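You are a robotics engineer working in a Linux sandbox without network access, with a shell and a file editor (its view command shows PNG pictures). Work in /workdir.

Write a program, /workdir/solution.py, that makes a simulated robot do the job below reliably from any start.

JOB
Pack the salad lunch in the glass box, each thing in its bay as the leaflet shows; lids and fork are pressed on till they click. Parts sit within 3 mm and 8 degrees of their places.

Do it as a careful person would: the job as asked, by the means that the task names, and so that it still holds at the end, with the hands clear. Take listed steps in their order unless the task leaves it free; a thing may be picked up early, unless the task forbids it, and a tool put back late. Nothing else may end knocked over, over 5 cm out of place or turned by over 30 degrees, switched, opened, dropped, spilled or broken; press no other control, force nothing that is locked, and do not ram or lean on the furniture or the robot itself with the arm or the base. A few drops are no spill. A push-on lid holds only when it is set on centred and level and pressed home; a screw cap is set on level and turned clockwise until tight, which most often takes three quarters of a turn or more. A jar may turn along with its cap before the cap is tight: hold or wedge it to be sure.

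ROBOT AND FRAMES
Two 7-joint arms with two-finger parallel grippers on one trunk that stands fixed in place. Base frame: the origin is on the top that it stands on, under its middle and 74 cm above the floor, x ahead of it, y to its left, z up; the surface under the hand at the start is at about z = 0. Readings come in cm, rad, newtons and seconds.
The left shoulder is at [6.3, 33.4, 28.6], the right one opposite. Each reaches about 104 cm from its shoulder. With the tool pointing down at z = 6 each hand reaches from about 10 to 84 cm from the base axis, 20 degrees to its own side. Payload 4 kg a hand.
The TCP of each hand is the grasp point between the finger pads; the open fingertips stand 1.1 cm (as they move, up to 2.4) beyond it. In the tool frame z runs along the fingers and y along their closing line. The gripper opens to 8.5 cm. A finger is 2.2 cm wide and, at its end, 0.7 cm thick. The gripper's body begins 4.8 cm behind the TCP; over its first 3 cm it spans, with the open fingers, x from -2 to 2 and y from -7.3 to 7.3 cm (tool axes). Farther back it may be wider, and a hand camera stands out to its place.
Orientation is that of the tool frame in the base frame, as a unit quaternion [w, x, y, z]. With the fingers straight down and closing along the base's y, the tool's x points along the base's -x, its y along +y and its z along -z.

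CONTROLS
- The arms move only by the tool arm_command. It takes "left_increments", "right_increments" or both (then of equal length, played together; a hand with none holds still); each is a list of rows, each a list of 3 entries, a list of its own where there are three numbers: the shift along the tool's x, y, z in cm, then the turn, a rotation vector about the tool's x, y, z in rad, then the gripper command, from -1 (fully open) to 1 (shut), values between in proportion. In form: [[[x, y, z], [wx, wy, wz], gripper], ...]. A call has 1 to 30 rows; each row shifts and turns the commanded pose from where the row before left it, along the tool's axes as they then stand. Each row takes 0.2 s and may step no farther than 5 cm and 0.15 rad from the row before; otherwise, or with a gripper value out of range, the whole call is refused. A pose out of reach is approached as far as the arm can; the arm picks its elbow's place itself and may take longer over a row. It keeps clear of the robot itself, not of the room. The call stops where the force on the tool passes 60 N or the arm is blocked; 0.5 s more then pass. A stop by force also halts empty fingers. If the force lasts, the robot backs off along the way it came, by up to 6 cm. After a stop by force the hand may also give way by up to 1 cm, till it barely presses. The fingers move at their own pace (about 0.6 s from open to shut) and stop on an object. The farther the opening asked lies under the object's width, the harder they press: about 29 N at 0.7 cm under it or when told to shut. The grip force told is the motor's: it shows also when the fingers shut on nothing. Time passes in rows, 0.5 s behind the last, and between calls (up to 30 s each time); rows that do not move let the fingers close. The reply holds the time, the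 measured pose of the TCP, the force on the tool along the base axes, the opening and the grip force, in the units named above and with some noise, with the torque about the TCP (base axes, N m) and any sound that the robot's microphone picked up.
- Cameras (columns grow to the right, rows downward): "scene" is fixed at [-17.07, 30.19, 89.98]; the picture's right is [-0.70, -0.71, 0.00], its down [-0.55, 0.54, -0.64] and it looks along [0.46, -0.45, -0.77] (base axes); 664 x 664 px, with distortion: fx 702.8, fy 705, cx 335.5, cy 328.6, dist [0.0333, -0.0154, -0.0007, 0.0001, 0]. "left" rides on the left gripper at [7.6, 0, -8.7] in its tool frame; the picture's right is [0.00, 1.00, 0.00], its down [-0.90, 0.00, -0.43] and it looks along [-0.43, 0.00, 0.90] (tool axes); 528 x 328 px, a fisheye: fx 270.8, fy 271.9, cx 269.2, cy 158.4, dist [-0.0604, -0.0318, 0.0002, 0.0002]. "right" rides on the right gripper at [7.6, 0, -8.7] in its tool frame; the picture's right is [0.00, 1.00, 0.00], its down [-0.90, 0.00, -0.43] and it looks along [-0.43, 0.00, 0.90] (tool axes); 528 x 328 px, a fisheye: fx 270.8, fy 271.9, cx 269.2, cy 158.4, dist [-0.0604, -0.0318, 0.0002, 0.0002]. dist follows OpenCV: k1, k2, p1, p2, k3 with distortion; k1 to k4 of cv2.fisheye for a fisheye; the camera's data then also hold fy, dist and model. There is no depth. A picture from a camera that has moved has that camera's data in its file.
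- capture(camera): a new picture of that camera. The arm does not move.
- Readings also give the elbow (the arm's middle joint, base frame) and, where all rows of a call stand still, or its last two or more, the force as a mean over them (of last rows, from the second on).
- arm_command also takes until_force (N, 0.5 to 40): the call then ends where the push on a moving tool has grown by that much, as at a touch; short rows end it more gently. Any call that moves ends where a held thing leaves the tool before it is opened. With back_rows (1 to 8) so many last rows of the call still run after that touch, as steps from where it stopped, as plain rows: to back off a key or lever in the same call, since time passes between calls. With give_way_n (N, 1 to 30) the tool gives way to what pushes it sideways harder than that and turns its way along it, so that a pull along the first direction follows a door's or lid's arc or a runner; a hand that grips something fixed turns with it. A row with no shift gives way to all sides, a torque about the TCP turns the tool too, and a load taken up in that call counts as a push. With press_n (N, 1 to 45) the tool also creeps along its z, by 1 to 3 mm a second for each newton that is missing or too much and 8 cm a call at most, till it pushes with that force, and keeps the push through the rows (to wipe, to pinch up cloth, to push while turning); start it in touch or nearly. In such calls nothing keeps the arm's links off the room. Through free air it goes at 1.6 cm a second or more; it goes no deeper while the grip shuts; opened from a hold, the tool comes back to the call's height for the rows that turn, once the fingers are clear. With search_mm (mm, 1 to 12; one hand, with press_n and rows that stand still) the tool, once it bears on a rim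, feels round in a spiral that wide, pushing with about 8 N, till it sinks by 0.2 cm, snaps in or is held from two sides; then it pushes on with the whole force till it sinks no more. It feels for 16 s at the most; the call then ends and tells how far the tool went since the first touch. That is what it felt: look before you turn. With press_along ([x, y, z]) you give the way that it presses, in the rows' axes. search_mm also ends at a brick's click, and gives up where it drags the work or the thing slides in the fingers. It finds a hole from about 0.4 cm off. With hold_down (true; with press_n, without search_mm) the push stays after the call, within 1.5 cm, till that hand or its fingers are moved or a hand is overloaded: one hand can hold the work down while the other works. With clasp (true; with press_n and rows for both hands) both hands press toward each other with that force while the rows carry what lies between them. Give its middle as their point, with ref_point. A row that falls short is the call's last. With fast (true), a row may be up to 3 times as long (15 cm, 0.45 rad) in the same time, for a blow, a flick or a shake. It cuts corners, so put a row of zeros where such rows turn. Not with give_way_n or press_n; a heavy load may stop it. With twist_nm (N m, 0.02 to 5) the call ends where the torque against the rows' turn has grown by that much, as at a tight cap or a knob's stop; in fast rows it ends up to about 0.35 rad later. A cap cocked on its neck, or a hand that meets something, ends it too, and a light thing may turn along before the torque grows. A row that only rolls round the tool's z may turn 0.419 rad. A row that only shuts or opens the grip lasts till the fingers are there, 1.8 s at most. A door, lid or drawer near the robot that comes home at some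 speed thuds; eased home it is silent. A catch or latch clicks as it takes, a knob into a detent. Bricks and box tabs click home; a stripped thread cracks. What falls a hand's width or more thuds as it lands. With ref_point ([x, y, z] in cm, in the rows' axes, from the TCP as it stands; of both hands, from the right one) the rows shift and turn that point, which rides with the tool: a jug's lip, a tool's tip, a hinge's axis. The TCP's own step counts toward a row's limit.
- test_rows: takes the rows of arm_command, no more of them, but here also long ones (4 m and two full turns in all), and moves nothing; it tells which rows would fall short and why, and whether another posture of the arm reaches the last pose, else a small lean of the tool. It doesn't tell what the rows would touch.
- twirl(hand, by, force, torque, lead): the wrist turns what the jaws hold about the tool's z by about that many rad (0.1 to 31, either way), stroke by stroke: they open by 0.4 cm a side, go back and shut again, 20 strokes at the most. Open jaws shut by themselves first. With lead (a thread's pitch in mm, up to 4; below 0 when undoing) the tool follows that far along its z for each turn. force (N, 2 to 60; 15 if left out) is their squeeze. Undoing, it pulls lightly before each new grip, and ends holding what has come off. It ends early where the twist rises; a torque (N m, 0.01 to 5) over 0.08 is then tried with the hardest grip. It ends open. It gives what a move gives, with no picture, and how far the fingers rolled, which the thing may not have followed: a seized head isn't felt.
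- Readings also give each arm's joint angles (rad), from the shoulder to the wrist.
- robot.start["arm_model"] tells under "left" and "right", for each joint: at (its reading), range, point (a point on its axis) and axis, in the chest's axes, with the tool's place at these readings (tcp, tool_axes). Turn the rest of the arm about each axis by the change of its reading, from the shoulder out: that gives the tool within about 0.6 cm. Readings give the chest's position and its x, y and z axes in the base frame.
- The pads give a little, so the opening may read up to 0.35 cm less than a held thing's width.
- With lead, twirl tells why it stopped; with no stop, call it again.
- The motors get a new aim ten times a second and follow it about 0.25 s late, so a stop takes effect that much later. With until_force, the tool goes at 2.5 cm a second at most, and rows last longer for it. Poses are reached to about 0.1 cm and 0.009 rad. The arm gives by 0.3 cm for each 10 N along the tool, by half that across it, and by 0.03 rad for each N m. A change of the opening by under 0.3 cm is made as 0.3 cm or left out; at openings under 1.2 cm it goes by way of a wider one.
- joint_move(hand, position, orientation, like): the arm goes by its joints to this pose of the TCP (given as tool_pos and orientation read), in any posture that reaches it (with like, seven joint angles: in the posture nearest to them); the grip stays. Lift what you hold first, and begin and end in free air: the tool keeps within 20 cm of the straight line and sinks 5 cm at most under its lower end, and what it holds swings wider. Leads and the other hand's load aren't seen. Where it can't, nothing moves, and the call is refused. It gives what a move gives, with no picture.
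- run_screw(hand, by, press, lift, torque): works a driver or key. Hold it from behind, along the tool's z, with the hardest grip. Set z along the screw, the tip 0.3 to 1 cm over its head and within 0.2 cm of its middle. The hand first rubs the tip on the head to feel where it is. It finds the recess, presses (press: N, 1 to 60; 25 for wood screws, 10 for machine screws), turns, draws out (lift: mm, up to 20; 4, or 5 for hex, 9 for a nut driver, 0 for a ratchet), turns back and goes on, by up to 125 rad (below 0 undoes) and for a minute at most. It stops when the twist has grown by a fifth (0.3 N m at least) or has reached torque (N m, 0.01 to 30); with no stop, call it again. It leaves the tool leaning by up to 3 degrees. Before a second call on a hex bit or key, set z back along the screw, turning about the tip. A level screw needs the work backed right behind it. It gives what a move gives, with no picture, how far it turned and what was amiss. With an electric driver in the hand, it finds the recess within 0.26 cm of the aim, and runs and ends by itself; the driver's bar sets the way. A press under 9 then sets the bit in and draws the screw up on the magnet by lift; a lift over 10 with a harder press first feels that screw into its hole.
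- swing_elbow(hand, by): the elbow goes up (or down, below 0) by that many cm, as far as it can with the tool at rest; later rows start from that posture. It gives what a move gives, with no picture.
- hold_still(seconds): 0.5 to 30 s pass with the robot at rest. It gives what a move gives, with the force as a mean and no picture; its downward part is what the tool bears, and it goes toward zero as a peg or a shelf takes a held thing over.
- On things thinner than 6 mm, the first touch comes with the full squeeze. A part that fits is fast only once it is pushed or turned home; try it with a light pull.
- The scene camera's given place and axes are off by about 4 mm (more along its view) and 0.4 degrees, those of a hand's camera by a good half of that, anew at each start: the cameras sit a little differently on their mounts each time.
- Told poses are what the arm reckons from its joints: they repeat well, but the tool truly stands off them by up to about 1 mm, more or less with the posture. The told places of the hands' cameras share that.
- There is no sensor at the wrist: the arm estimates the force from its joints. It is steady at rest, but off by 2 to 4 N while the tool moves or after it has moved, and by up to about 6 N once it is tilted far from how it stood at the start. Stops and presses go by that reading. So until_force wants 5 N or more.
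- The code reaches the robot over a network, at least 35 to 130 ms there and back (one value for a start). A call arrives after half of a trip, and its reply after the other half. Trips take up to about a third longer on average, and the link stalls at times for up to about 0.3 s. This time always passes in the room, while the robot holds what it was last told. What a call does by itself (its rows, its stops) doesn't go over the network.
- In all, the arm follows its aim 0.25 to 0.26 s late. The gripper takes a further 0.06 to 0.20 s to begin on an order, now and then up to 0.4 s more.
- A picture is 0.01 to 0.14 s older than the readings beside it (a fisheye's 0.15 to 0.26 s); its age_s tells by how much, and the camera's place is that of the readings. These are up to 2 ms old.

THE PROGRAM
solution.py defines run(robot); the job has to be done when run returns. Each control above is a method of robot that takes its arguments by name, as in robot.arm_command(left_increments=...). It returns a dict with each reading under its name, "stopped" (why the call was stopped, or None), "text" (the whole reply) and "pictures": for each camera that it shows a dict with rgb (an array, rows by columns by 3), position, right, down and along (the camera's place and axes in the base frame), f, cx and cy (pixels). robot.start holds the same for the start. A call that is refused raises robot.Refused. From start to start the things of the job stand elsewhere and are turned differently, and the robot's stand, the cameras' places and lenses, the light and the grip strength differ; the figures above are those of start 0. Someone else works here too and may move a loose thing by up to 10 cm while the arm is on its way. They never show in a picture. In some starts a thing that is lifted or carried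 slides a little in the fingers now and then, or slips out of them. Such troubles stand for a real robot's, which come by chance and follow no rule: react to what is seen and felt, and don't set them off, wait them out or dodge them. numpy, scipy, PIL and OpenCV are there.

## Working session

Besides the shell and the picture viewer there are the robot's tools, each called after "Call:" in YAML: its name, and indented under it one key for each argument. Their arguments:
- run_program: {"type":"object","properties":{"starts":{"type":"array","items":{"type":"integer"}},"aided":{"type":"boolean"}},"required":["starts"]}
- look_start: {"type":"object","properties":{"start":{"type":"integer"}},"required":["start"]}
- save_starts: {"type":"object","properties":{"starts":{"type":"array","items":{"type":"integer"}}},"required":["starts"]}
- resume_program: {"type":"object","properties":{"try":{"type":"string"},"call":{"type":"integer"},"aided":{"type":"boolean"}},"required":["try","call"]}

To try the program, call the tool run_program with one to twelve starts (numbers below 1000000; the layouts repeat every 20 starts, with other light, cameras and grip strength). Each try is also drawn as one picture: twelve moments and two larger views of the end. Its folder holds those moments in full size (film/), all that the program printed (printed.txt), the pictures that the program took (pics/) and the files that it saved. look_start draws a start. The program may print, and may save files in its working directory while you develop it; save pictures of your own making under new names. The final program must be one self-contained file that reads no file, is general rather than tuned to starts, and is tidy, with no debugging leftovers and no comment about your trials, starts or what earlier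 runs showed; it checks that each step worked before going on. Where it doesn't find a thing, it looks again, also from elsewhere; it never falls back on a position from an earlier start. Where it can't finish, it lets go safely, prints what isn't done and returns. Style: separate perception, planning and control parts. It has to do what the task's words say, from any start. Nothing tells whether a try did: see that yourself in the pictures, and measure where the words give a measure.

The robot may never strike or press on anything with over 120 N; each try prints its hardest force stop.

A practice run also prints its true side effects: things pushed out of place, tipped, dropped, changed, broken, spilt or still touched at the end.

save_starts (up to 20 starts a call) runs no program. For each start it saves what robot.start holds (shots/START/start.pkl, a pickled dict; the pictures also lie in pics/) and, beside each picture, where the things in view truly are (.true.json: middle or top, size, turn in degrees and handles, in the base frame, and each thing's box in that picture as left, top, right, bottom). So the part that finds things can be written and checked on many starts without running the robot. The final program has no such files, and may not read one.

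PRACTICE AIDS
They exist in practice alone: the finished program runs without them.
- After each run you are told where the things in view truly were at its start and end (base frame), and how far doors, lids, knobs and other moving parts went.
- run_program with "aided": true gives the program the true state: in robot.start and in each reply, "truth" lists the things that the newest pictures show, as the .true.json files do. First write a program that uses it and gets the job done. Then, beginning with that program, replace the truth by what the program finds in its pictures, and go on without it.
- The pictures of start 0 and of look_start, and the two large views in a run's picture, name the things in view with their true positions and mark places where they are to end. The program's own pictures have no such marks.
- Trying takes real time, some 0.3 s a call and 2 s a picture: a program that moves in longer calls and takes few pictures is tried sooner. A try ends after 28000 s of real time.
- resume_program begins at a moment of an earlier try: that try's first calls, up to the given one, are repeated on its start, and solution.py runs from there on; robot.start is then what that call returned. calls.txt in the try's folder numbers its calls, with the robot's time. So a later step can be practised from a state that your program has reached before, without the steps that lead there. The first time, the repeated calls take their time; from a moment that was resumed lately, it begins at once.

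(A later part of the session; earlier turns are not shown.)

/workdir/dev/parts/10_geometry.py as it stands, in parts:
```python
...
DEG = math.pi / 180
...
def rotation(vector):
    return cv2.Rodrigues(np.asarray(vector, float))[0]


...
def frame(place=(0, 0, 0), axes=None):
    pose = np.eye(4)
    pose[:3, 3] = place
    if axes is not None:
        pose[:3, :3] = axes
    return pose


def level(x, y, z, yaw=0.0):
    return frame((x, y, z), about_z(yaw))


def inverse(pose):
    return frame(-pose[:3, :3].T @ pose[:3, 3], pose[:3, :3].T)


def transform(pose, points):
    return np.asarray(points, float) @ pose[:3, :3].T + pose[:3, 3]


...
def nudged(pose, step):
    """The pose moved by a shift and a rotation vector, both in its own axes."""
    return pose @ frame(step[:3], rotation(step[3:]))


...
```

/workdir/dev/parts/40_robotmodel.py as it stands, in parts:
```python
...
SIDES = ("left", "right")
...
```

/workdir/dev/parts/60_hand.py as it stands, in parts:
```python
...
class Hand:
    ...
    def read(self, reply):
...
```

Call:
run_program:
  starts: [1,2,3,4,5,6,7,8,9,10,11,12]
  aided: true

```text
start 1: the program ran to its end; ended at 201 s after 114 calls; force stops 0; side effects: none; picture: runs/013_start1/film.png
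truly, at the start (base frame, cm): glass lunch box middle [28.2, -1.8, 3.2], turned -170.0 degrees; long divider middle [37.0, 38.9, 3.6], turned -8.0 degrees; short divider middle [36.2, 33.7, 3.6], turned -8.0 degrees; short divider middle [35.5, 28.4, 3.6], turned -8.0 degrees; lettuce chunk middle [44.8, 16.7, 2.8], turned -15.0 degrees; boiled egg half middle [23.1, 18.2, 2.3], turned -51.0 degrees; dressing pot middle [23.1, -16.0, 2.9], turned -90.0 degrees; bacon pot middle [23.1, -23.5, 2.9], turned -90.0 degrees; pot lid middle [13.6, -25.0, 0.6], turned 154.0 degrees; pot lid middle [24.2, -31.2, 1.8], turned 83.0 degrees; lunch box lid middle [40.8, -33.8, 2.6], turned 27.0 degrees; travel fork middle [25.9, 34.7, 1.7], turned -96.0 degrees; lunch leaflet middle [60.5, 2.5, 13.3], turned -89.0 degrees; prep board middle [31.9, -28.0, 0.6], turned -90.0 degrees; prep board middle [33.5, 28.8, 1.1], turned -98.0 degrees
truly, at the end (base frame, cm): glass lunch box middle [28.2, -1.8, 3.2], turned -170.0 degrees; long divider middle [37.0, 38.9, 3.6], turned -8.0 degrees; short divider middle [36.2, 33.7, 3.6], turned -8.0 degrees; short divider middle [35.5, 28.4, 3.6], turned -8.0 degrees; lettuce chunk middle [44.8, 16.7, 2.8], turned -15.0 degrees; boiled egg half middle [23.1, 18.2, 2.3], turned -51.0 degrees; dressing pot middle [23.1, -16.0, 2.9], turned -90.0 degrees; bacon pot middle [23.1, -23.5, 2.9], turned -90.0 degrees; pot lid middle [13.6, -25.0, 0.6], turned 154.0 degrees; pot lid middle [24.2, -31.2, 1.8], turned 83.0 degrees; lunch box lid middle [40.8, -33.8, 2.6], turned 27.0 degrees; travel fork middle [25.9, 34.7, 1.7], turned -96.0 degrees
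left box azimuths 18
right box azimuths 18
pictures 39 time time: 112.7

start 2: the program ran to its end; ended at 211 s after 114 calls; force stops 0; side effects: none; picture: runs/013_start2/film.png
truly, at the start (base frame, cm): glass lunch box middle [28.9, 10.5, 3.2], turned -90.0 degrees; long divider middle [33.9, 49.1, 3.6], turned 2.0 degrees; short divider middle [34.1, 43.8, 3.6], turned 2.0 degrees; short divider middle [34.4, 38.5, 3.6], turned 2.0 degrees; lettuce chunk middle [39.4, 27.3, 3.1], turned 83.0 degrees; boiled egg half middle [29.1, 25.9, 2.3], turned -133.0 degrees; dressing pot middle [37.0, -3.7, 2.9], turned 81.0 degrees; bacon pot middle [26.9, -9.2, 2.9], turned -116.0 degrees; pot lid middle [8.4, -16.3, 0.6], turned 154.0 degrees; pot lid middle [28.9, -18.9, 1.8], turned -164.0 degrees; lunch box lid middle [42.9, -26.1, 2.4], turned 92.0 degrees; travel fork middle [23.8, 43.0, 1.7], turned -86.0 degrees; prep board middle [32.4, 38.5, 1.1], turned -88.0 degrees; lunch leaflet middle [59.0, 13.9, 13.3], turned -93.0 degrees; prep board middle [32.9, -18.0, 0.6], turned -93.0 degrees
truly, at the end (base frame, cm): glass lunch box middle [28.9, 10.5, 3.2], turned -90.0 degrees; long divider middle [33.9, 49.1, 3.6], turned 2.0 degrees; short divider middle [34.1, 43.8, 3.6], turned 2.0 degrees; short divider middle [34.4, 38.5, 3.6], turned 2.0 degrees; lettuce chunk middle [39.4, 27.3, 3.1], turned 83.0 degrees; boiled egg half middle [29.1, 25.9, 2.3], turned -133.0 degrees; dressing pot middle [37.0, -3.7, 2.9], turned 81.0 degrees; bacon pot middle [26.9, -9.2, 2.9], turned -116.0 degrees; pot lid middle [8.4, -16.3, 0.6], turned 154.0 degrees; pot lid middle [28.9, -18.9, 1.8], turned -164.0 degrees; lunch box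 lid middle [42.9, -26.1, 2.4], turned 92.0 degrees; travel fork middle [23.8, 43.0, 1.7], turned -86.0 degrees; prep board middle [32.4, 38.5, 1.1], turned -88.0 degrees
right box azimuths 18
left box azimuths 18
pictures 39 time time: 210.6

start 3: the program ran to its end; ended at 202 s after 114 calls; force stops 0; side effects: none; picture: runs/013_start3/film.png
truly, at the start (base frame, cm): glass lunch box middle [28.4, 4.7, 3.2], turned -162.0 degrees; long divider middle [30.6, 46.3, 3.6], turned -8.0 degrees; short divider middle [29.9, 41.0, 3.6], turned -8.0 degrees; short divider middle [29.2, 35.8, 3.6], turned -8.0 degrees; lettuce chunk middle [37.0, 26.7, 3.1], turned -44.0 degrees; boiled egg half middle [22.8, 23.4, 2.3], turned -3.0 degrees; dressing pot middle [18.1, -11.0, 2.9], turned -90.0 degrees; bacon pot middle [20.0, -26.6, 2.9], turned -1.0 degrees; pot lid middle [8.1, -23.4, 0.6], turned -155.0 degrees; pot lid middle [18.1, -34.6, 1.8], turned -90.0 degrees; lunch box lid middle [31.7, -23.0, 2.6], turned -90.0 degrees; travel fork middle [19.5, 42.0, 1.7], turned -95.0 degrees; lunch leaflet middle [54.4, 4.9, 13.3], turned -90.0 degrees; prep board middle [26.9, -23.0, 0.6], turned -90.0 degrees; prep board middle [27.3, 36.1, 1.1], turned -98.0 degrees
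truly, at the end (base frame, cm): glass lunch box middle [28.4, 4.7, 3.2], turned -162.0 degrees; long divider middle [30.6, 46.3, 3.6], turned -8.0 degrees; short divider middle [29.9, 41.0, 3.6], turned -8.0 degrees; short divider middle [29.2, 35.8, 3.6], turned -8.0 degrees; lettuce chunk middle [37.0, 26.7, 3.1], turned -44.0 degrees; boiled egg half middle [22.8, 23.4, 2.3], turned -3.0 degrees; dressing pot middle [18.1, -11.0, 2.9], turned -90.0 degrees; bacon pot middle [20.0, -26.6, 2.9], turned -1.0 degrees; pot lid middle [8.1, -23.4, 0.6], turned -155.0 degrees; pot lid middle [18.1, -34.6, 1.8], turned -90.0 degrees; lunch box lid middle [31.7, -23.0, 2.6], turned -90.0 degrees; travel fork middle [19.5, 42.0, 1.7], turned -95.0 degrees; prep board middle [27.3, 36.1, 1.1], turned -98.0 degrees
right box azimuths 18
left box azimuths 18
pictures 39 time time: 202.2

start 4: the program ran to its end; ended at 203 s after 114 calls; force stops 0; side effects: none; picture: runs/013_start4/film.png
truly, at the start (base frame, cm): glass lunch box middle [23.2, 6.8, 3.2], turned -166.0 degrees; long divider middle [33.5, 44.1, 3.6], turned 9.0 degrees; short divider middle [34.3, 38.9, 3.6], turned 9.0 degrees; short divider middle [35.2, 33.7, 3.6], turned 9.0 degrees; lettuce chunk middle [43.7, 19.0, 2.6], turned -140.0 degrees; boiled egg half middle [38.8, 27.4, 2.3], turned 24.0 degrees; dressing pot middle [37.8, -4.0, 2.1], turned 25.0 degrees; bacon pot middle [25.2, -6.0, 2.3], turned -163.0 degrees; pot lid middle [8.6, -21.4, 0.6], turned -29.0 degrees; pot lid middle [23.1, -34.6, 1.8], turned -90.0 degrees; lunch box lid middle [38.7, -29.6, 2.6], turned 77.0 degrees; travel fork middle [24.1, 36.8, 1.7], turned -78.0 degrees; prep board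 middle [31.9, -23.0, 0.6], turned -90.0 degrees; lunch leaflet middle [59.6, 7.0, 13.3], turned -87.0 degrees; prep board middle [33.2, 33.5, 1.1], turned -81.0 degrees
truly, at the end (base frame, cm): glass lunch box middle [23.2, 6.8, 3.2], turned -166.0 degrees; long divider middle [33.5, 44.1, 3.6], turned 9.0 degrees; short divider middle [34.3, 38.9, 3.6], turned 9.0 degrees; short divider middle [35.2, 33.7, 3.6], turned 9.0 degrees; lettuce chunk middle [43.7, 19.0, 2.6], turned -140.0 degrees; boiled egg half middle [38.8, 27.4, 2.3], turned 24.0 degrees; dressing pot middle [37.8, -4.0, 2.1], turned 25.0 degrees; bacon pot middle [25.2, -6.0, 2.3], turned -163.0 degrees; pot lid middle [8.6, -21.4, 0.6], turned -29.0 degrees; pot lid middle [23.1, -34.6, 1.8], turned -90.0 degrees; lunch box lid middle [38.7, -29.6, 2.6], turned 77.0 degrees; travel fork middle [24.1, 36.8, 1.7], turned -78.0 degrees; prep board middle [33.2, 33.5, 1.1], turned -81.0 degrees
left box azimuths 18
right box azimuths 18
pictures 39 time time: 112.8

start 5: the program ran to its end; ended at 204 s after 114 calls; force stops 0; side effects: none; picture: runs/013_start5/film.png
truly, at the start (base frame, cm): glass lunch box middle [29.5, 5.1, 3.2], turned -180.0 degrees; long divider middle [31.7, 40.6, 3.6], turned -8.0 degrees; short divider middle [30.9, 35.4, 3.6], turned -8.0 degrees; short divider middle [30.2, 30.1, 3.6], turned -8.0 degrees; lettuce chunk middle [26.7, 24.7, 3.1], turned 179.0 degrees; boiled egg half middle [18.7, 21.4, 2.3], turned 98.0 degrees; dressing pot middle [18.1, -11.0, 2.9], turned -90.0 degrees; bacon pot middle [18.1, -18.5, 2.9], turned -90.0 degrees; pot lid middle [18.1, -26.4, 1.8], turned -90.0 degrees; pot lid middle [18.1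, -34.6, 1.8], turned -90.0 degrees; lunch box lid middle [34.5, -31.0, 2.6], turned 12.0 degrees; travel fork middle [20.6, 36.5, 1.7], turned -96.0 degrees; lunch leaflet middle [54.0, 2.8, 13.3], turned -89.0 degrees; prep board middle [26.9, -23.0, 0.6], turned -90.0 degrees; prep board middle [28.2, 30.5, 1.1], turned -98.0 degrees
truly, at the end (base frame, cm): glass lunch box middle [29.5, 5.1, 3.2], turned -180.0 degrees; long divider middle [31.7, 40.6, 3.6], turned -8.0 degrees; short divider middle [30.9, 35.4, 3.6], turned -8.0 degrees; short divider middle [30.2, 30.1, 3.6], turned -8.0 degrees; lettuce chunk middle [26.7, 24.7, 3.1], turned 179.0 degrees; boiled egg half middle [18.7, 21.4, 2.3], turned 98.0 degrees; dressing pot middle [18.1, -11.0, 2.9], turned -90.0 degrees; bacon pot middle [18.1, -18.5, 2.9], turned -90.0 degrees; pot lid middle [18.1, -26.4, 1.8], turned -90.0 degrees; pot lid middle [18.1, -34.6, 1.8], turned -90.0 degrees; lunch box lid middle [34.5, -31.0, 2.6], turned 12.0 degrees; travel fork middle [20.6, 36.5, 1.7], turned -96.0 degrees
left box azimuths 18
right box azimuths 18
pictures 39 time time: 111.9

start 6: the program ran to its end; ended at 203 s after 114 calls; force stops 0; side effects: none; picture: runs/013_start6/film.png
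truly, at the start (base frame, cm): glass lunch box middle [27.1, -0.2, 3.2], turned -93.0 degrees; long divider middle [36.8, 39.5, 3.6], turned -5.0 degrees; short divider middle [36.3, 34.2, 3.6], turned -5.0 degrees; short divider middle [35.8, 29.0, 3.6], turned -5.0 degrees; lettuce chunk middle [42.8, 12.8, 2.7], turned -173.0 degrees; boiled egg half middle [38.8, 22.0, 2.3], turned -103.0 degrees; dressing pot middle [23.1, -16.0, 2.9], turned -90.0 degrees; bacon pot middle [23.1, -23.5, 2.9], turned -90.0 degrees; pot lid middle [18.8, -30.7, 1.5], turned -59.0 degrees; pot lid middle [23.1, -39.6, 1.8], turned -90.0 degrees; lunch box lid middle [36.7, -28.0, 2.6], turned -90.0 degrees; travel fork middle [25.9, 34.8, 1.7], turned -93.0 degrees; lunch leaflet middle [58.8, -3.1, 13.3], turned -90.0 degrees; prep board middle [31.9, -28.0, 0.6], turned -90.0 degrees; prep board middle [33.9, 29.2, 1.1], turned -95.0 degrees
truly, at the end (base frame, cm): glass lunch box middle [27.1, -0.2, 3.2], turned -93.0 degrees; long divider middle [36.8, 39.5, 3.6], turned -5.0 degrees; short divider middle [36.3, 34.2, 3.6], turned -5.0 degrees; short divider middle [35.8, 29.0, 3.6], turned -5.0 degrees; lettuce chunk middle [42.8, 12.8, 2.7], turned -173.0 degrees; boiled egg half middle [38.8, 22.0, 2.3], turned -103.0 degrees; dressing pot middle [23.1, -16.0, 2.9], turned -90.0 degrees; bacon pot middle [23.1, -23.5, 2.9], turned -90.0 degrees; pot lid middle [18.8, -30.7, 1.5], turned -59.0 degrees; pot lid middle [23.1, -39.6, 1.8], turned -90.0 degrees; lunch box lid middle [36.7, -28.0, 2.6], turned -90.0 degrees; travel fork middle [25.9, 34.8, 1.7], turned -93.0 degrees
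left box azimuths 18
right box azimuths 18
pictures 39 time time: 114.4

start 7: the program ran to its end; ended at 205 s after 114 calls; force stops 0; side effects: none; picture: runs/013_start7/film.png
truly, at the start (base frame, cm): glass lunch box middle [29.1, -9.4, 3.2], turned 9.0 degrees; long divider middle [33.9, 28.5, 3.6], turned 0.0 degrees; short divider middle [33.9, 23.2, 3.6], turned 0.0 degrees; short divider middle [33.9, 17.9, 3.6], turned 0.0 degrees; lettuce chunk middle [37.5, 6.2, 3.1], turned -108.0 degrees; boiled egg half middle [26.0, 2.7, 1.8], turned 125.0 degrees; dressing pot middle [41.8, -26.3, 2.9], turned -178.0 degrees; bacon pot middle [25.8, -32.8, 2.9], turned 69.0 degrees; pot lid middle [16.6, -40.1, 0.6], turned -47.0 degrees; pot lid middle [23.1, -49.6, 1.8], turned -90.0 degrees; lunch box lid middle [39.2, -48.1, 2.6], turned 151.0 degrees; travel fork middle [23.1, 32.6, 1.7], turned 74.0 degrees; lunch leaflet middle [58.5, -5.4, 13.3], turned -86.0 degrees; prep board middle [31.9, -38.0, 0.6], turned -90.0 degrees
truly, at the end (base frame, cm): glass lunch box middle [29.1, -9.4, 3.2], turned 9.0 degrees; long divider middle [33.9, 28.5, 3.6], turned 0.0 degrees; short divider middle [33.9, 23.2, 3.6], turned 0.0 degrees; short divider middle [33.9, 17.9, 3.6], turned 0.0 degrees; lettuce chunk middle [37.5, 6.2, 3.1], turned -108.0 degrees; boiled egg half middle [26.0, 2.7, 1.8], turned 125.0 degrees; dressing pot middle [41.8, -26.3, 2.9], turned -178.0 degrees; pot lid middle [16.6, -40.1, 0.6], turned -47.0 degrees; pot lid middle [23.1, -49.6, 1.8], turned -90.0 degrees; lunch box lid middle [39.2, -48.1, 2.6], turned 151.0 degrees; travel fork middle [23.1, 32.6, 1.7], turned 74.0 degrees; prep board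 middle [31.9, -38.0, 0.6], turned -90.0 degrees
left box azimuths 18
right box azimuths 18
pictures 39 time time: 116.5

start 8: the program ran to its end; ended at 202 s after 115 calls; force stops 0; side effects: none; picture: runs/013_start8/film.png
truly, at the start (base frame, cm): glass lunch box middle [23.5, 13.3, 3.2], turned -10.0 degrees; long divider middle [33.9, 48.5, 3.6], turned 0.0 degrees; short divider middle [33.9, 43.2, 3.6], turned 0.0 degrees; short divider middle [33.9, 37.9, 3.6], turned 0.0 degrees; lettuce chunk middle [44.5, 34.1, 2.8], turned -20.0 degrees; boiled egg half middle [29.7, 30.2, 2.3], turned 86.0 degrees; dressing pot middle [42.7, -1.3, 2.3], turned -23.0 degrees; bacon pot middle [31.9, -8.2, 2.9], turned 160.0 degrees; pot lid middle [23.3, -18.3, 1.8], turned -97.0 degrees; pot lid middle [22.7, -28.9, 1.8], turned -93.0 degrees; lunch box lid middle [42.4, -21.6, 2.6], turned -180.0 degrees; travel fork middle [23.5, 42.8, 1.7], turned -88.0 degrees; lunch leaflet middle [58.5, 8.3, 13.3], turned -90.0 degrees; prep board middle [31.9, 38.0, 1.1], turned -90.0 degrees; prep board middle [32.1, -17.8, 0.6], turned -93.0 degrees
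truly, at the end (base frame, cm): glass lunch box middle [23.5, 13.3, 3.2], turned -10.0 degrees; long divider middle [33.9, 48.5, 3.6], turned 0.0 degrees; short divider middle [33.9, 43.2, 3.6], turned 0.0 degrees; short divider middle [33.9, 37.9, 3.6], turned 0.0 degrees; lettuce chunk middle [44.5, 34.1, 2.8], turned -20.0 degrees; boiled egg half middle [29.7, 30.2, 2.3], turned 86.0 degrees; dressing pot middle [42.7, -1.3, 2.3], turned -23.0 degrees; pot lid middle [23.3, -18.3, 1.8], turned -97.0 degrees; pot lid middle [22.7, -28.9, 1.8], turned -93.0 degrees; lunch box lid middle [42.4, -21.6, 2.6], turned -180.0 degrees; travel fork middle [23.5, 42.8, 1.7], turned -88.0 degrees; prep board middle [31.9, 38.0, 1.1], turned -90.0 degrees
right box azimuths 18
via 2
left box azimuths 18
pictures 39 time time: 201.6

start 9: the program ran to its end; ended at 199 s after 114 calls; force stops 0; side effects: none; picture: runs/013_start9/film.png
truly, at the start (base frame, cm): glass lunch box middle [29.4, -8.2, 3.2], turned -171.0 degrees; long divider middle [34.4, 28.8, 3.6], turned -2.0 degrees; short divider middle [34.2, 23.5, 3.6], turned -2.0 degrees; short divider middle [34.1, 18.2, 3.6], turned -2.0 degrees; lettuce chunk middle [44.8, 13.3, 2.7], turned -84.0 degrees; boiled egg half middle [23.1, 7.2, 2.3], turned 73.0 degrees; dressing pot middle [23.6, -21.6, 2.4], turned 123.0 degrees; bacon pot middle [23.1, -33.5, 2.9], turned -90.0 degrees; pot lid middle [19.0, -42.2, 1.6], turned 82.0 degrees; pot lid middle [23.1, -49.6, 1.8], turned -90.0 degrees; lunch box lid middle [39.9, -46.4, 2.6], turned -125.0 degrees; travel fork middle [23.8, 23.5, 1.7], turned -90.0 degrees; lunch leaflet middle [59.4, -2.1, 13.3], turned -91.0 degrees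; prep board middle [31.9, -38.0, 0.6], turned -90.0 degrees; prep board middle [32.1, 18.4, 1.1], turned -92.0 degrees
truly, at the end (base frame, cm): glass lunch box middle [29.4, -8.2, 3.2], turned -171.0 degrees; long divider middle [34.4, 28.8, 3.6], turned -2.0 degrees; short divider middle [34.2, 23.5, 3.6], turned -2.0 degrees; short divider middle [34.1, 18.2, 3.6], turned -2.0 degrees; lettuce chunk middle [44.8, 13.3, 2.7], turned -84.0 degrees; boiled egg half middle [23.1, 7.2, 2.3], turned 73.0 degrees; dressing pot middle [23.6, -21.6, 2.4], turned 123.0 degrees; bacon pot middle [23.1, -33.5, 2.9], turned -90.0 degrees; pot lid middle [19.0, -42.2, 1.6], turned 82.0 degrees; pot lid middle [23.1, -49.6, 1.8], turned -90.0 degrees; lunch box lid middle [39.9, -46.4, 2.6], turned -125.0 degrees; travel fork middle [23.8, 23.5, 1.7], turned -90.0 degrees; prep board middle [31.9, -38.0, 0.6], turned -90.0 degrees
left box azimuths 18
right box azimuths 18
pictures 39 time time: 110.3

start 10: the program ran to its end; ended at 202 s after 114 calls; force stops 0; side effects: none; picture: runs/013_start10/film.png
truly, at the start (base frame, cm): glass lunch box middle [32.4, 0.4, 3.2], turned 7.0 degrees; long divider middle [33.9, 38.5, 3.6], turned 0.0 degrees; short divider middle [33.9, 33.2, 3.6], turned 0.0 degrees; short divider middle [33.9, 27.9, 3.6], turned 0.0 degrees; lettuce chunk middle [40.2, 22.7, 3.1], turned -113.0 degrees; boiled egg half middle [26.4, 17.4, 2.3], turned 73.0 degrees; dressing pot middle [23.1, -16.0, 2.9], turned -90.0 degrees; bacon pot middle [43.0, -14.0, 2.9], turned 134.0 degrees; pot lid middle [15.3, -25.3, 0.6], turned -171.0 degrees; pot lid middle [23.1, -39.6, 1.8], turned -90.0 degrees; lunch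 box lid middle [38.2, -37.7, 2.6], turned -84.0 degrees; travel fork middle [23.0, 24.7, 1.7], turned 177.0 degrees; lunch leaflet middle [59.2, 4.0, 13.3], turned -93.0 degrees; prep board middle [31.9, -28.0, 0.6], turned -90.0 degrees; prep board middle [31.9, 28.0, 1.1], turned -90.0 degrees
truly, at the end (base frame, cm): glass lunch box middle [32.4, 0.4, 3.2], turned 7.0 degrees; long divider middle [33.9, 38.5, 3.6], turned 0.0 degrees; short divider middle [33.9, 33.2, 3.6], turned 0.0 degrees; short divider middle [33.9, 27.9, 3.6], turned 0.0 degrees; lettuce chunk middle [40.2, 22.7, 3.1], turned -113.0 degrees; boiled egg half middle [26.4, 17.4, 2.3], turned 73.0 degrees; dressing pot middle [23.1, -16.0, 2.9], turned -90.0 degrees; bacon pot middle [43.0, -14.0, 2.9], turned 134.0 degrees; pot lid middle [15.3, -25.3, 0.6], turned -171.0 degrees; pot lid middle [23.1, -39.6, 1.8], turned -90.0 degrees; lunch box lid middle [38.2, -37.7, 2.6], turned -84.0 degrees; travel fork middle [23.0, 24.7, 1.7], turned 177.0 degrees
left box azimuths 18
right box azimuths 18
pictures 39 time time: 110.1

start 11: the program ran to its end; ended at 204 s after 114 calls; force stops 0; side effects: none; picture: runs/013_start11/film.png
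truly, at the start (base frame, cm): glass lunch box middle [32.8, 11.0, 3.2], turned 13.0 degrees; long divider middle [33.9, 48.5, 3.6], turned 0.0 degrees; short divider middle [33.9, 43.2, 3.6], turned 0.0 degrees; short divider middle [33.9, 37.9, 3.6], turned 0.0 degrees; lettuce chunk middle [45.1, 31.7, 2.7], turned 164.0 degrees; boiled egg half middle [29.9, 32.2, 2.3], turned 163.0 degrees; dressing pot middle [23.1, -6.0, 2.9], turned -90.0 degrees; bacon pot middle [33.1, 0.4, 2.1], turned -27.0 degrees; pot lid middle [15.4, -20.5, 0.6], turned 102.0 degrees; pot lid middle [23.1, -29.6, 1.8], turned -90.0 degrees; lunch box lid middle [43.5, -23.1, 2.6], turned -158.0 degrees; travel fork middle [22.8, 47.5, 1.7], turned -78.0 degrees; lunch leaflet middle [60.0, 11.6, 13.3], turned -89.0 degrees; prep board middle [31.9, 38.0, 1.1], turned -90.0 degrees; prep board middle [31.9, -18.0, 0.6], turned -90.0 degrees
truly, at the end (base frame, cm): glass lunch box middle [32.8, 11.0, 3.2], turned 13.0 degrees; long divider middle [33.9, 48.5, 3.6], turned 0.0 degrees; short divider middle [33.9, 43.2, 3.6], turned 0.0 degrees; short divider middle [33.9, 37.9, 3.6], turned 0.0 degrees; lettuce chunk middle [45.1, 31.7, 2.7], turned 164.0 degrees; boiled egg half middle [29.9, 32.2, 2.3], turned 163.0 degrees; dressing pot middle [23.1, -6.0, 2.9], turned -90.0 degrees; bacon pot middle [33.1, 0.4, 2.1], turned -27.0 degrees; pot lid middle [15.4, -20.5, 0.6], turned 102.0 degrees; pot lid middle [23.1, -29.6, 1.8], turned -90.0 degrees; lunch box lid middle [43.5, -23.1, 2.6], turned -158.0 degrees; travel fork middle [22.8, 47.5, 1.7], turned -78.0 degrees; prep board middle [31.9, 38.0, 1.1], turned -90.0 degrees
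right box azimuths 18
left box azimuths 18
pictures 39 time time: 204.4

start 12: the program ran to its end; ended at 202 s after 115 calls; force stops 0; side effects: none; picture: runs/013_start12/film.png
truly, at the start (base frame, cm): glass lunch box middle [22.8, 12.9, 3.2], turned -178.0 degrees; long divider middle [34.8, 47.7, 3.6], turned -2.0 degrees; short divider middle [34.6, 42.4, 3.6], turned -2.0 degrees; short divider middle [34.4, 37.1, 3.6], turned -2.0 degrees; lettuce chunk middle [43.0, 25.7, 3.1], turned 42.0 degrees; boiled egg half middle [24.8, 27.1, 2.3], turned -99.0 degrees; dressing pot middle [40.8, -1.3, 2.3], turned -20.0 degrees; bacon pot middle [22.7, -13.6, 2.9], turned -90.0 degrees; pot lid middle [7.6, -21.6, 0.6], turned 157.0 degrees; pot lid middle [22.7, -29.7, 1.8], turned -90.0 degrees; lunch box lid middle [38.1, -19.3, 2.6], turned 88.0 degrees; travel fork middle [24.2, 42.4, 1.7], turned -90.0 degrees; lunch leaflet middle [60.0, 12.7, 13.3], turned -90.0 degrees; prep board middle [32.4, 37.3, 1.1], turned -92.0 degrees; prep board middle [31.5, -18.1, 0.6], turned -90.0 degrees
truly, at the end (base frame, cm): glass lunch box middle [22.8, 12.9, 3.2], turned -178.0 degrees; long divider middle [34.8, 47.7, 3.6], turned -2.0 degrees; short divider middle [34.6, 42.4, 3.6], turned -2.0 degrees; short divider middle [34.4, 37.1, 3.6], turned -2.0 degrees; lettuce chunk middle [43.0, 25.7, 3.1], turned 42.0 degrees; boiled egg half middle [24.8, 27.1, 2.3], turned -99.0 degrees; dressing pot middle [40.8, -1.3, 2.3], turned -20.0 degrees; bacon pot middle [22.7, -13.6, 2.9], turned -90.0 degrees; pot lid middle [7.6, -21.6, 0.6], turned 157.0 degrees; pot lid middle [22.7, -29.7, 1.8], turned -90.0 degrees; lunch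 box lid middle [38.1, -19.3, 2.6], turned 88.0 degrees; travel fork middle [24.2, 42.4, 1.7], turned -90.0 degrees; prep board middle [32.4, 37.3, 1.1], turned -92.0 degrees
right box azimuths 18
via 2
left box azimuths 18
pictures 39 time time: 202.3
```

Call:
run_program:
  starts: [13,15,16,17,18,19]
  aided: true

```text
start 13: the program ran to its end; ended at 200 s after 114 calls; force stops 0; side effects: none; picture: runs/014_start13/film.png
truly, at the start (base frame, cm): glass lunch box middle [26.0, -4.4, 3.2], turned 0.0 degrees; long divider middle [28.2, 40.7, 3.6], turned 11.0 degrees; short divider middle [29.2, 35.5, 3.6], turned 11.0 degrees; short divider middle [30.2, 30.3, 3.6], turned 11.0 degrees; lettuce chunk middle [38.6, 20.7, 3.1], turned -51.0 degrees; boiled egg half middle [27.2, 25.4, 2.3], turned 15.0 degrees; dressing pot middle [19.7, -17.8, 2.9], turned -76.0 degrees; bacon pot middle [17.9, -24.5, 2.9], turned -89.0 degrees; pot lid middle [18.0, -32.4, 1.8], turned -89.0 degrees; pot lid middle [18.1, -40.6, 1.8], turned -89.0 degrees; lunch box lid middle [31.5, -28.8, 2.6], turned -89.0 degrees; travel fork middle [19.0, 33.1, 1.7], turned -77.0 degrees; lunch leaflet middle [54.2, 2.4, 13.3], turned -89.0 degrees; prep board middle [26.7, -28.9, 0.6], turned -89.0 degrees
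truly, at the end (base frame, cm): glass lunch box middle [26.0, -4.4, 3.2], turned 0.0 degrees; long divider middle [28.2, 40.7, 3.6], turned 11.0 degrees; short divider middle [29.2, 35.5, 3.6], turned 11.0 degrees; short divider middle [30.2, 30.3, 3.6], turned 11.0 degrees; lettuce chunk middle [38.6, 20.7, 3.1], turned -51.0 degrees; boiled egg half middle [27.2, 25.4, 2.3], turned 15.0 degrees; dressing pot middle [19.7, -17.8, 2.9], turned -76.0 degrees; bacon pot middle [17.9, -24.5, 2.9], turned -89.0 degrees; pot lid middle [18.0, -32.4, 1.8], turned -89.0 degrees; pot lid middle [18.1, -40.6, 1.8], turned -89.0 degrees; lunch box lid middle [31.5, -28.8, 2.6], turned -89.0 degrees; travel fork middle [19.0, 33.1, 1.7], turned -77.0 degrees
left box azimuths 18
right box azimuths 18
pictures 39 time time: 113.0

start 15: the program ran to its end; ended at 200 s after 114 calls; force stops 0; side effects: none; picture: runs/014_start15/film.png
truly, at the start (base frame, cm): glass lunch box middle [29.0, 11.1, 3.2], turned -98.0 degrees; long divider middle [34.4, 49.4, 3.6], turned -3.0 degrees; short divider middle [34.1, 44.1, 3.6], turned -3.0 degrees; short divider middle [33.8, 38.8, 3.6], turned -3.0 degrees; lettuce chunk middle [30.3, 28.6, 3.1], turned -114.0 degrees; boiled egg half middle [22.8, 31.7, 2.3], turned -105.0 degrees; dressing pot middle [23.1, -6.0, 2.9], turned -90.0 degrees; bacon pot middle [23.1, -13.5, 2.9], turned -90.0 degrees; pot lid middle [15.3, -21.8, 0.6], turned -124.0 degrees; pot lid middle [25.0, -29.7, 1.8], turned -135.0 degrees; lunch box lid middle [36.7, -18.0, 2.6], turned -90.0 degrees; travel fork middle [23.7, 44.3, 1.7], turned -91.0 degrees; prep board middle [31.9, -18.0, 0.6], turned -90.0 degrees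; lunch leaflet middle [57.7, 17.6, 13.3], turned -85.0 degrees; prep board middle [31.8, 39.0, 1.1], turned -93.0 degrees
truly, at the end (base frame, cm): glass lunch box middle [29.0, 11.1, 3.2], turned -98.0 degrees; long divider middle [34.4, 49.4, 3.6], turned -3.0 degrees; short divider middle [34.1, 44.1, 3.6], turned -3.0 degrees; short divider middle [33.8, 38.8, 3.6], turned -3.0 degrees; lettuce chunk middle [30.3, 28.6, 3.1], turned -114.0 degrees; boiled egg half middle [22.8, 31.7, 2.3], turned -105.0 degrees; dressing pot middle [23.1, -6.0, 2.9], turned -90.0 degrees; bacon pot middle [23.1, -13.5, 2.9], turned -90.0 degrees; pot lid middle [15.3, -21.8, 0.6], turned -124.0 degrees; pot lid middle [25.0, -29.7, 1.8], turned -135.0 degrees; lunch box lid middle [36.7, -18.0, 2.6], turned -90.0 degrees; travel fork middle [23.7, 44.3, 1.7], turned -91.0 degrees; prep board middle [31.8, 39.0, 1.1], turned -93.0 degrees
right box azimuths 18
left box azimuths 18
pictures 39 time time: 199.9

start 16: the program ran to its end; ended at 202 s after 114 calls; force stops 0; side effects: none; picture: runs/014_start16/film.png
truly, at the start (base frame, cm): glass lunch box middle [23.9, 3.2, 3.2], turned 9.0 degrees; long divider middle [29.9, 43.0, 3.6], turned -8.0 degrees; short divider middle [29.1, 37.8, 3.6], turned -8.0 degrees; short divider middle [28.3, 32.5, 3.6], turned -8.0 degrees; lettuce chunk middle [28.5, 20.6, 3.1], turned 113.0 degrees; boiled egg half middle [18.5, 20.8, 2.3], turned -122.0 degrees; dressing pot middle [26.5, -9.9, 2.9], turned -134.0 degrees; bacon pot middle [34.8, -14.3, 2.9], turned -9.0 degrees; pot lid middle [8.2, -23.6, 0.6], turned -149.0 degrees; pot lid middle [18.1, -34.6, 1.8], turned -90.0 degrees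; lunch box lid middle [32.1, -33.1, 2.6], turned -100.0 degrees; travel fork middle [18.7, 38.9, 1.7], turned -96.0 degrees; lunch leaflet middle [53.2, 12.2, 13.3], turned -92.0 degrees; prep board middle [26.9, -23.0, 0.6], turned -90.0 degrees; prep board middle [26.3, 32.9, 1.1], turned -98.0 degrees
truly, at the end (base frame, cm): glass lunch box middle [23.9, 3.2, 3.2], turned 9.0 degrees; long divider middle [29.9, 43.0, 3.6], turned -8.0 degrees; short divider middle [29.1, 37.8, 3.6], turned -8.0 degrees; short divider middle [28.3, 32.5, 3.6], turned -8.0 degrees; lettuce chunk middle [28.5, 20.6, 3.1], turned 113.0 degrees; boiled egg half middle [18.5, 20.8, 2.3], turned -122.0 degrees; dressing pot middle [26.5, -9.9, 2.9], turned -134.0 degrees; bacon pot middle [34.8, -14.3, 2.9], turned -9.0 degrees; pot lid middle [8.2, -23.6, 0.6], turned -149.0 degrees; pot lid middle [18.1, -34.6, 1.8], turned -90.0 degrees; lunch box lid middle [32.1, -33.1, 2.6], turned -100.0 degrees; travel fork middle [18.7, 38.9, 1.7], turned -96.0 degrees; prep board middle [26.3, 32.9, 1.1], turned -98.0 degrees
left box azimuths 18
dq [ 0.42 -0.01  0.43  0.01  0.01 -0.    0.01]
right box azimuths 18
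pictures 39 time time: 113.4

start 17: the program ran to its end; ended at 206 s after 114 calls; force stops 0; side effects: none; picture: runs/014_start17/film.png
truly, at the start (base frame, cm): glass lunch box middle [27.7, 9.9, 3.2], turned -86.0 degrees; long divider middle [36.7, 49.2, 3.6], turned -10.0 degrees; short divider middle [35.7, 44.0, 3.6], turned -10.0 degrees; short divider middle [34.8, 38.8, 3.6], turned -10.0 degrees; lettuce chunk middle [44.9, 34.6, 2.8], turned -1.0 degrees; boiled egg half middle [31.3, 27.3, 2.3], turned 38.0 degrees; dressing pot middle [22.6, -5.0, 2.9], turned 115.0 degrees; bacon pot middle [43.2, -8.6, 2.9], turned 131.0 degrees; pot lid middle [19.6, -17.1, 1.8], turned -50.0 degrees; pot lid middle [23.1, -29.6, 1.8], turned -90.0 degrees; lunch box lid middle [40.4, -24.9, 2.5], turned 100.0 degrees; travel fork middle [25.4, 45.4, 1.7], turned -98.0 degrees; lunch leaflet middle [58.9, 9.7, 13.3], turned -92.0 degrees; prep board middle [31.9, -18.0, 0.6], turned -90.0 degrees; prep board middle [32.8, 39.2, 1.1], turned -100.0 degrees
truly, at the end (base frame, cm): glass lunch box middle [27.7, 9.9, 3.2], turned -86.0 degrees; long divider middle [36.7, 49.2, 3.6], turned -10.0 degrees; short divider middle [35.7, 44.0, 3.6], turned -10.0 degrees; short divider middle [34.8, 38.8, 3.6], turned -10.0 degrees; lettuce chunk middle [44.9, 34.6, 2.8], turned -1.0 degrees; boiled egg half middle [31.3, 27.3, 2.3], turned 38.0 degrees; dressing pot middle [22.6, -5.0, 2.9], turned 115.0 degrees; bacon pot middle [43.2, -8.6, 2.9], turned 131.0 degrees; pot lid middle [19.6, -17.1, 1.8], turned -50.0 degrees; pot lid middle [23.1, -29.6, 1.8], turned -90.0 degrees; lunch box lid middle [40.4, -24.9, 2.5], turned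 100.0 degrees; travel fork middle [25.4, 45.4, 1.7], turned -98.0 degrees; prep board middle [32.8, 39.2, 1.1], turned -100.0 degrees
right box azimuths 18
left box azimuths 18
pictures 39 time time: 205.6

start 18: the program ran to its end; ended at 198 s after 114 calls; force stops 0; side effects: none; picture: runs/014_start18/film.png
truly, at the start (base frame, cm): glass lunch box middle [25.3, 4.9, 3.2], turned -142.0 degrees; long divider middle [33.9, 43.5, 3.6], turned 0.0 degrees; short divider middle [33.9, 38.2, 3.6], turned 0.0 degrees; short divider middle [33.9, 32.9, 3.6], turned 0.0 degrees; lettuce chunk middle [45.1, 28.8, 2.7], turned -154.0 degrees; boiled egg half middle [29.4, 27.9, 2.3], turned -170.0 degrees; dressing pot middle [23.1, -11.0, 2.9], turned -90.0 degrees; bacon pot middle [24.4, -17.6, 2.9], turned 72.0 degrees; pot lid middle [18.4, -27.3, 1.4], turned 74.0 degrees; pot lid middle [23.1, -34.6, 1.8], turned -90.0 degrees; lunch box lid middle [42.0, -28.8, 2.6], turned 42.0 degrees; travel fork middle [22.5, 40.7, 1.7], turned -92.0 degrees; lunch leaflet middle [60.5, 12.2, 13.3], turned -90.0 degrees; prep board middle [31.9, -23.0, 0.6], turned -90.0 degrees; prep board middle [31.9, 33.0, 1.1], turned -90.0 degrees
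truly, at the end (base frame, cm): glass lunch box middle [25.3, 4.9, 3.2], turned -142.0 degrees; long divider middle [33.9, 43.5, 3.6], turned 0.0 degrees; short divider middle [33.9, 38.2, 3.6], turned 0.0 degrees; short divider middle [33.9, 32.9, 3.6], turned 0.0 degrees; lettuce chunk middle [45.1, 28.8, 2.7], turned -154.0 degrees; boiled egg half middle [29.4, 27.9, 2.3], turned -170.0 degrees; dressing pot middle [23.1, -11.0, 2.9], turned -90.0 degrees; bacon pot middle [24.4, -17.6, 2.9], turned 72.0 degrees; pot lid middle [18.4, -27.3, 1.4], turned 74.0 degrees; pot lid middle [23.1, -34.6, 1.8], turned -90.0 degrees; lunch box lid middle [42.0, -28.8, 2.6], turned 42.0 degrees; travel fork middle [22.5, 40.7, 1.7], turned -92.0 degrees; prep board middle [31.9, 33.0, 1.1], turned -90.0 degrees
left box azimuths 18
right box azimuths 18
pictures 39 time time: 110.6

start 19: the program ran to its end; ended at 197 s after 114 calls; force stops 0; side effects: none; picture: runs/014_start19/film.png
truly, at the start (base frame, cm): glass lunch box middle [26.8, 2.2, 3.2], turned 179.0 degrees; long divider middle [33.9, 43.5, 3.6], turned 0.0 degrees; short divider middle [33.9, 38.2, 3.6], turned 0.0 degrees; short divider middle [33.9, 32.9, 3.6], turned 0.0 degrees; lettuce chunk middle [37.8, 20.8, 3.1], turned 125.0 degrees; boiled egg half middle [29.0, 17.1, 1.3], turned 10.0 degrees; dressing pot middle [23.1, -11.0, 2.9], turned -90.0 degrees; bacon pot middle [24.7, -18.2, 2.9], turned -14.0 degrees; pot lid middle [20.7, -26.6, 1.8], turned -90.0 degrees; pot lid middle [23.1, -34.6, 1.8], turned -90.0 degrees; lunch box lid middle [42.8, -30.9, 2.5], turned -54.0 degrees; travel fork middle [23.3, 43.7, 1.7], turned -106.0 degrees; lunch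 leaflet middle [58.1, 16.8, 13.3], turned -88.0 degrees; prep board middle [31.9, -23.0, 0.6], turned -90.0 degrees; prep board middle [31.9, 33.0, 1.1], turned -90.0 degrees
truly, at the end (base frame, cm): glass lunch box middle [26.8, 2.2, 3.2], turned 179.0 degrees; long divider middle [33.9, 43.5, 3.6], turned 0.0 degrees; short divider middle [33.9, 38.2, 3.6], turned 0.0 degrees; short divider middle [33.9, 32.9, 3.6], turned 0.0 degrees; lettuce chunk middle [37.8, 20.8, 3.1], turned 125.0 degrees; boiled egg half middle [29.0, 17.1, 1.3], turned 10.0 degrees; dressing pot middle [23.1, -11.0, 2.9], turned -90.0 degrees; bacon pot middle [24.7, -18.2, 2.9], turned -14.0 degrees; pot lid middle [20.7, -26.6, 1.8], turned -90.0 degrees; pot lid middle [23.1, -34.6, 1.8], turned -90.0 degrees; lunch box lid middle [42.8, -30.9, 2.5], turned -54.0 degrees; travel fork middle [23.3, 43.7, 1.7], turned -106.0 degrees; prep board middle [31.9, 33.0, 1.1], turned -90.0 degrees
left box azimuths 18
right box azimuths 18
pictures 39 time time: 111.3
```

```bash
cd /workdir/dev && mkdir -p data && for d in ../runs/01[234]_start*; do n=${d##*start}; cp $d/data.pkl data/$n.pkl; done
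cat > parts/20_views.py <<'EOF'


# =============================================================================================
# Perception: pictures
# =============================================================================================

class Camera:
    """What has been learnt about a hand's camera: how it sits on its mount and what white is."""

    def __init__(self):
        self.offset = np.zeros(6)
        self.white = np.ones(3)


class View:
    """One picture of a hand's fisheye camera."""

    def __init__(self, picture, camera, tool, opening):
        self.rgb, self.camera, self.tool, self.opening = picture["rgb"], camera, tool, opening
        u, _, vt = np.linalg.svd(np.array([picture[axis] for axis in ("right", "down", "along")]).T)
        self.told = frame(picture["position"], u @ vt)
        self.focal = np.array([picture["f"], picture["fy"]])
        self.centre = np.array([picture["cx"], picture["cy"]])
        self.lens = np.r_[np.asarray(picture["dist"])[3::-1], 1.0]

    @property
    def pose(self):
        return nudged(self.told, self.camera.offset)

    def bend(self, angle):
        return angle * np.polyval(self.lens, angle ** 2)

    def project(self, points, pose=None):
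        """The pixels of points in the base frame."""
        local = transform(inverse(self.pose if pose is None else pose), points)
        radius = np.hypot(local[..., 0], local[..., 1]) + 1e-9
        angle = np.minimum(np.arctan2(radius, local[..., 2]), 1.25)
        return local[..., :2] * (self.bend(angle) / radius)[..., None] * self.focal + self.centre

    def rays(self, pixels):
        """The directions of pixels in the base frame."""
        plane = (np.asarray(pixels, float) - self.centre) / self.focal
        radius = np.linalg.norm(plane, axis=-1, keepdims=True) + 1e-9
        angles = np.linspace(0, 1.25, 500)
        angle = np.interp(radius, self.bend(angles), angles)
        return np.concatenate([plane / radius * np.sin(angle), np.cos(angle)], -1) @ self.pose[:3, :3].T
EOF
cat > lib.py <<'EOF'
import glob, pickle, sys, os, time
_src=''.join(open(f).read() for f in sorted(glob.glob('/workdir/dev/parts/[0-9]*.py')))
open('/tmp/_all.py','w').write(_src)
exec(compile(_src,'/tmp/_all.py','exec'))
np.set_printoptions(precision=3,suppress=True,linewidth=200)
def load(n):
    d=pickle.load(open(f'/workdir/dev/data/{n}.pkl','rb')); cams={s:Camera() for s in SIDES}; vs=[]
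    for e in d['log']:
        v=View(e['pic'],cams[e['side']],e['tool'],e['opening']); v.label=e['label']; v.side=e['side']; vs.append(v)
    T={}
    for t in d['truth']: T.setdefault(t['name'],[]).append(t)
    return vs,cams,T
def tpose(t):
    c=t['centre']; return level(c[0],c[1],c[2]-t['size'][2]/2,t['yaw']*DEG)
def ortho(v,pose,xr,yr,res,img=None):
    xs=np.arange(xr[0],xr[1],1/res); ys=np.arange(yr[1],yr[0],-1/res)
    P=transform(pose,np.stack(np.broadcast_arrays(xs[None,:],ys[:,None],0.),-1)); uv=v.project(P).astype(np.float32)
    return cv2.remap(v.rgb if img is None else img,uv[...,0],uv[...,1],cv2.INTER_CUBIC)
def mont(ims,cols,f='/tmp/m.png',labels=None):
    ims=[np.ascontiguousarray(np.clip(i if i.ndim==3 else np.dstack([i]*3),0,255).astype(np.uint8)) for i in ims]
    h=max(i.shape[0] for i in ims)+2;w=max(i.shape[1] for i in ims)+2
    M=np.zeros((h*((len(ims)+cols-1)//cols),w*cols,3),np.uint8)
    for k,i in enumerate(ims):
        if labels: cv2.putText(i,str(labels[k]),(3,12),0,.42,(255,0,255),1)
        M[k//cols*h:k//cols*h+i.shape[0],k%cols*w:k%cols*w+i.shape[1]]=i
    cv2.imwrite(f,M[:,:,::-1])
def crop(v,p,r,size,img=None):
    uv=v.project(np.array(p,float)); s=size/(2*r)
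    return cv2.warpAffine(v.rgb if img is None else img,np.array([[s,0,size/2-s*uv[0]],[0,s,size/2-s*uv[1]]]),(size,size),flags=cv2.INTER_CUBIC)
EOF
cat > t1.py <<'EOF'
from lib import *
ims=[]
for n in range(20):
    vs,cams,T=load(n); v=[v for v in vs if v.label=='leaflet'][0]; lf=T['lunch leaflet'][0]
    lp=level(*lf['centre'][:2],0,lf['yaw']*DEG)@frame((0,-2.5,13.3),rotation([61*DEG,0,0]))
    a=ortho(v,lp,(4,20.5),(-0.5,7),24).astype(float); b=ortho(v,lp,(-20.5,-12),(-13,-5.5),24).astype(float)
    ims.append(np.hstack([a*230/np.percentile(a,80),b*230/np.percentile(b,80)]))
mont(ims,3,labels=range(20))
EOF
python3 t1.py
```

```text
(no output)
```

View /tmp/m.png

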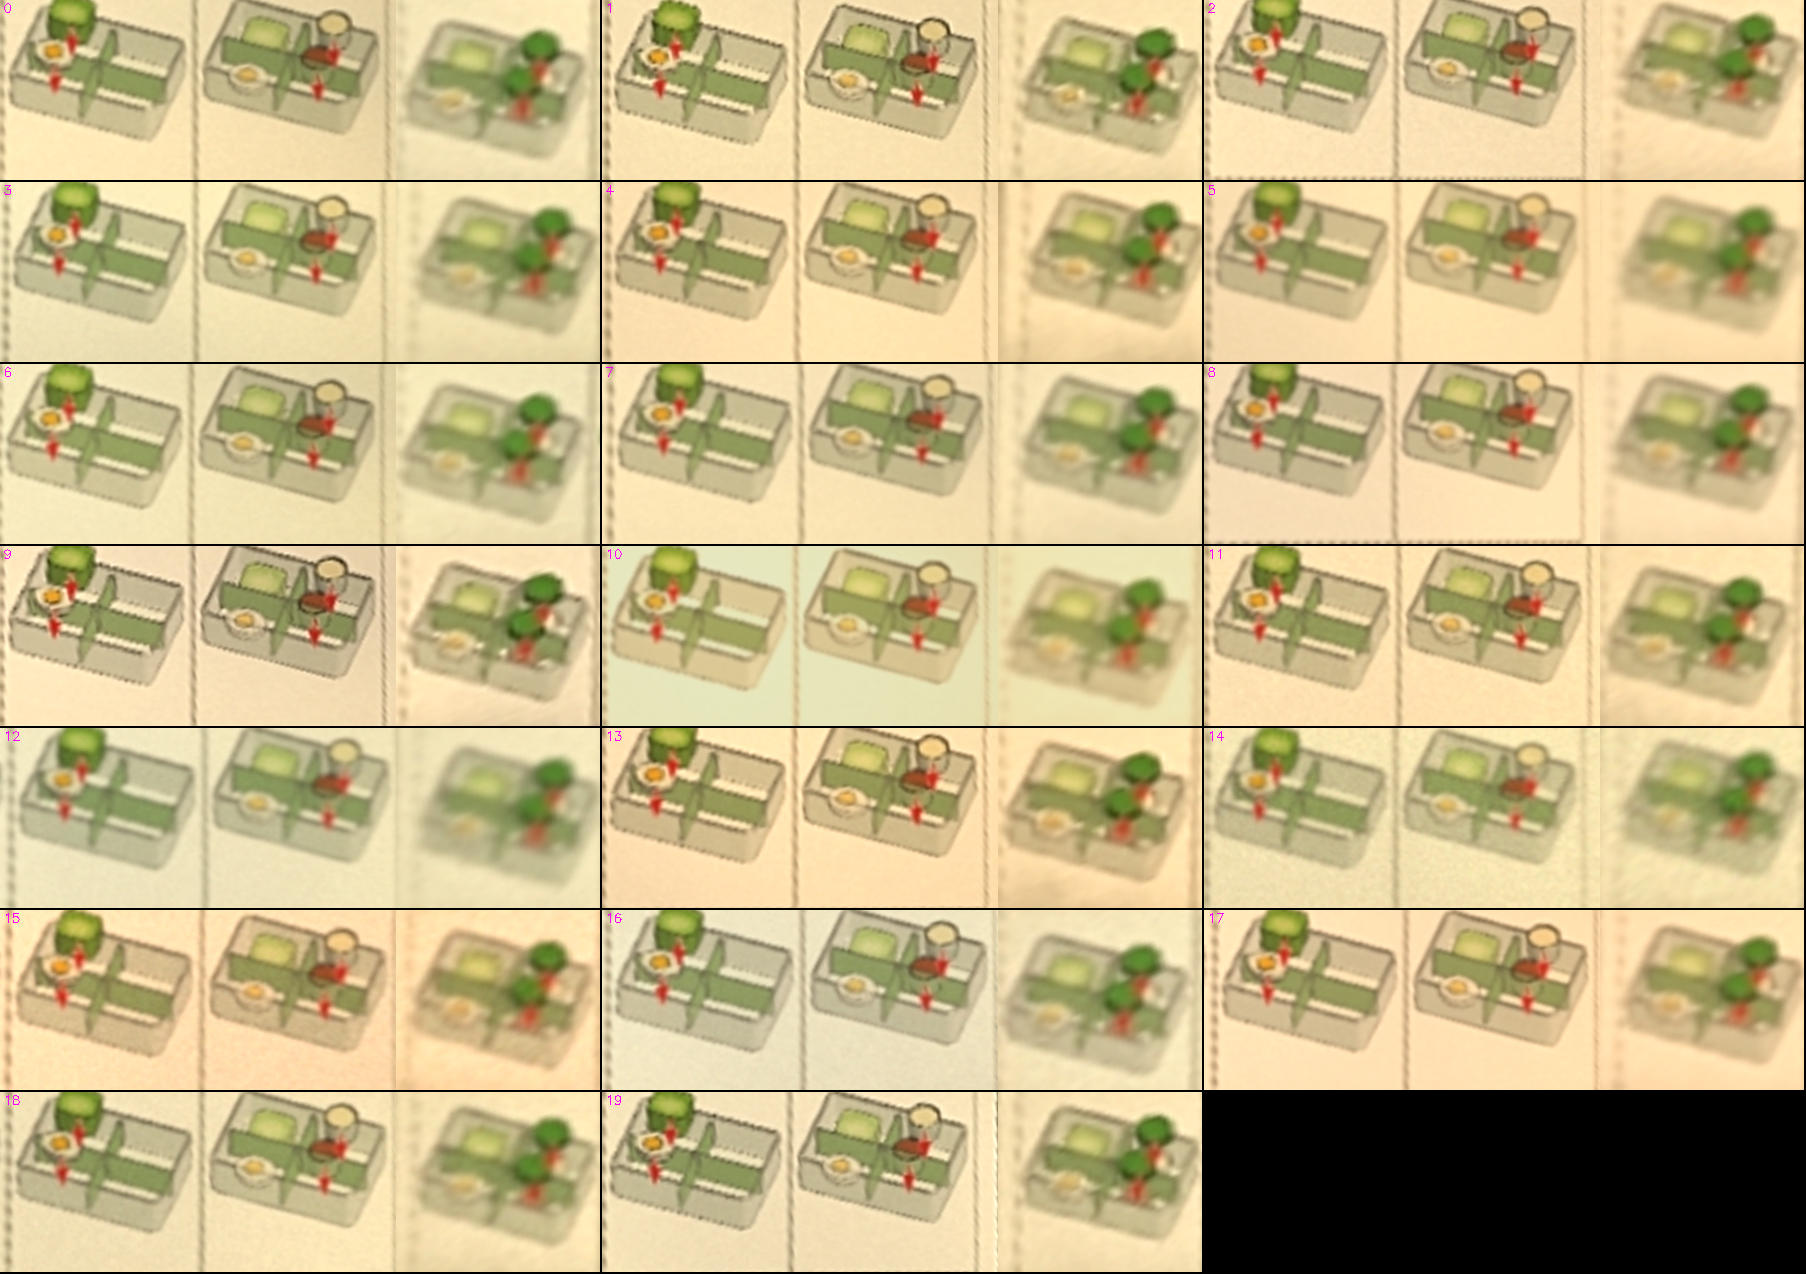

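```bash
cd /workdir/dev && cat > t1.py <<'EOF'
from lib import *
ims=[];L=[]
for n in (14,10):
    vs,cams,T=load(n)
    for v in vs:
        if v.label=='survey': ims.append(v.rgb.copy()); L.append(f'{n} {v.side}')
mont(ims,3,labels=L)
EOF
python3 t1.py
```

```text
(no output)
```

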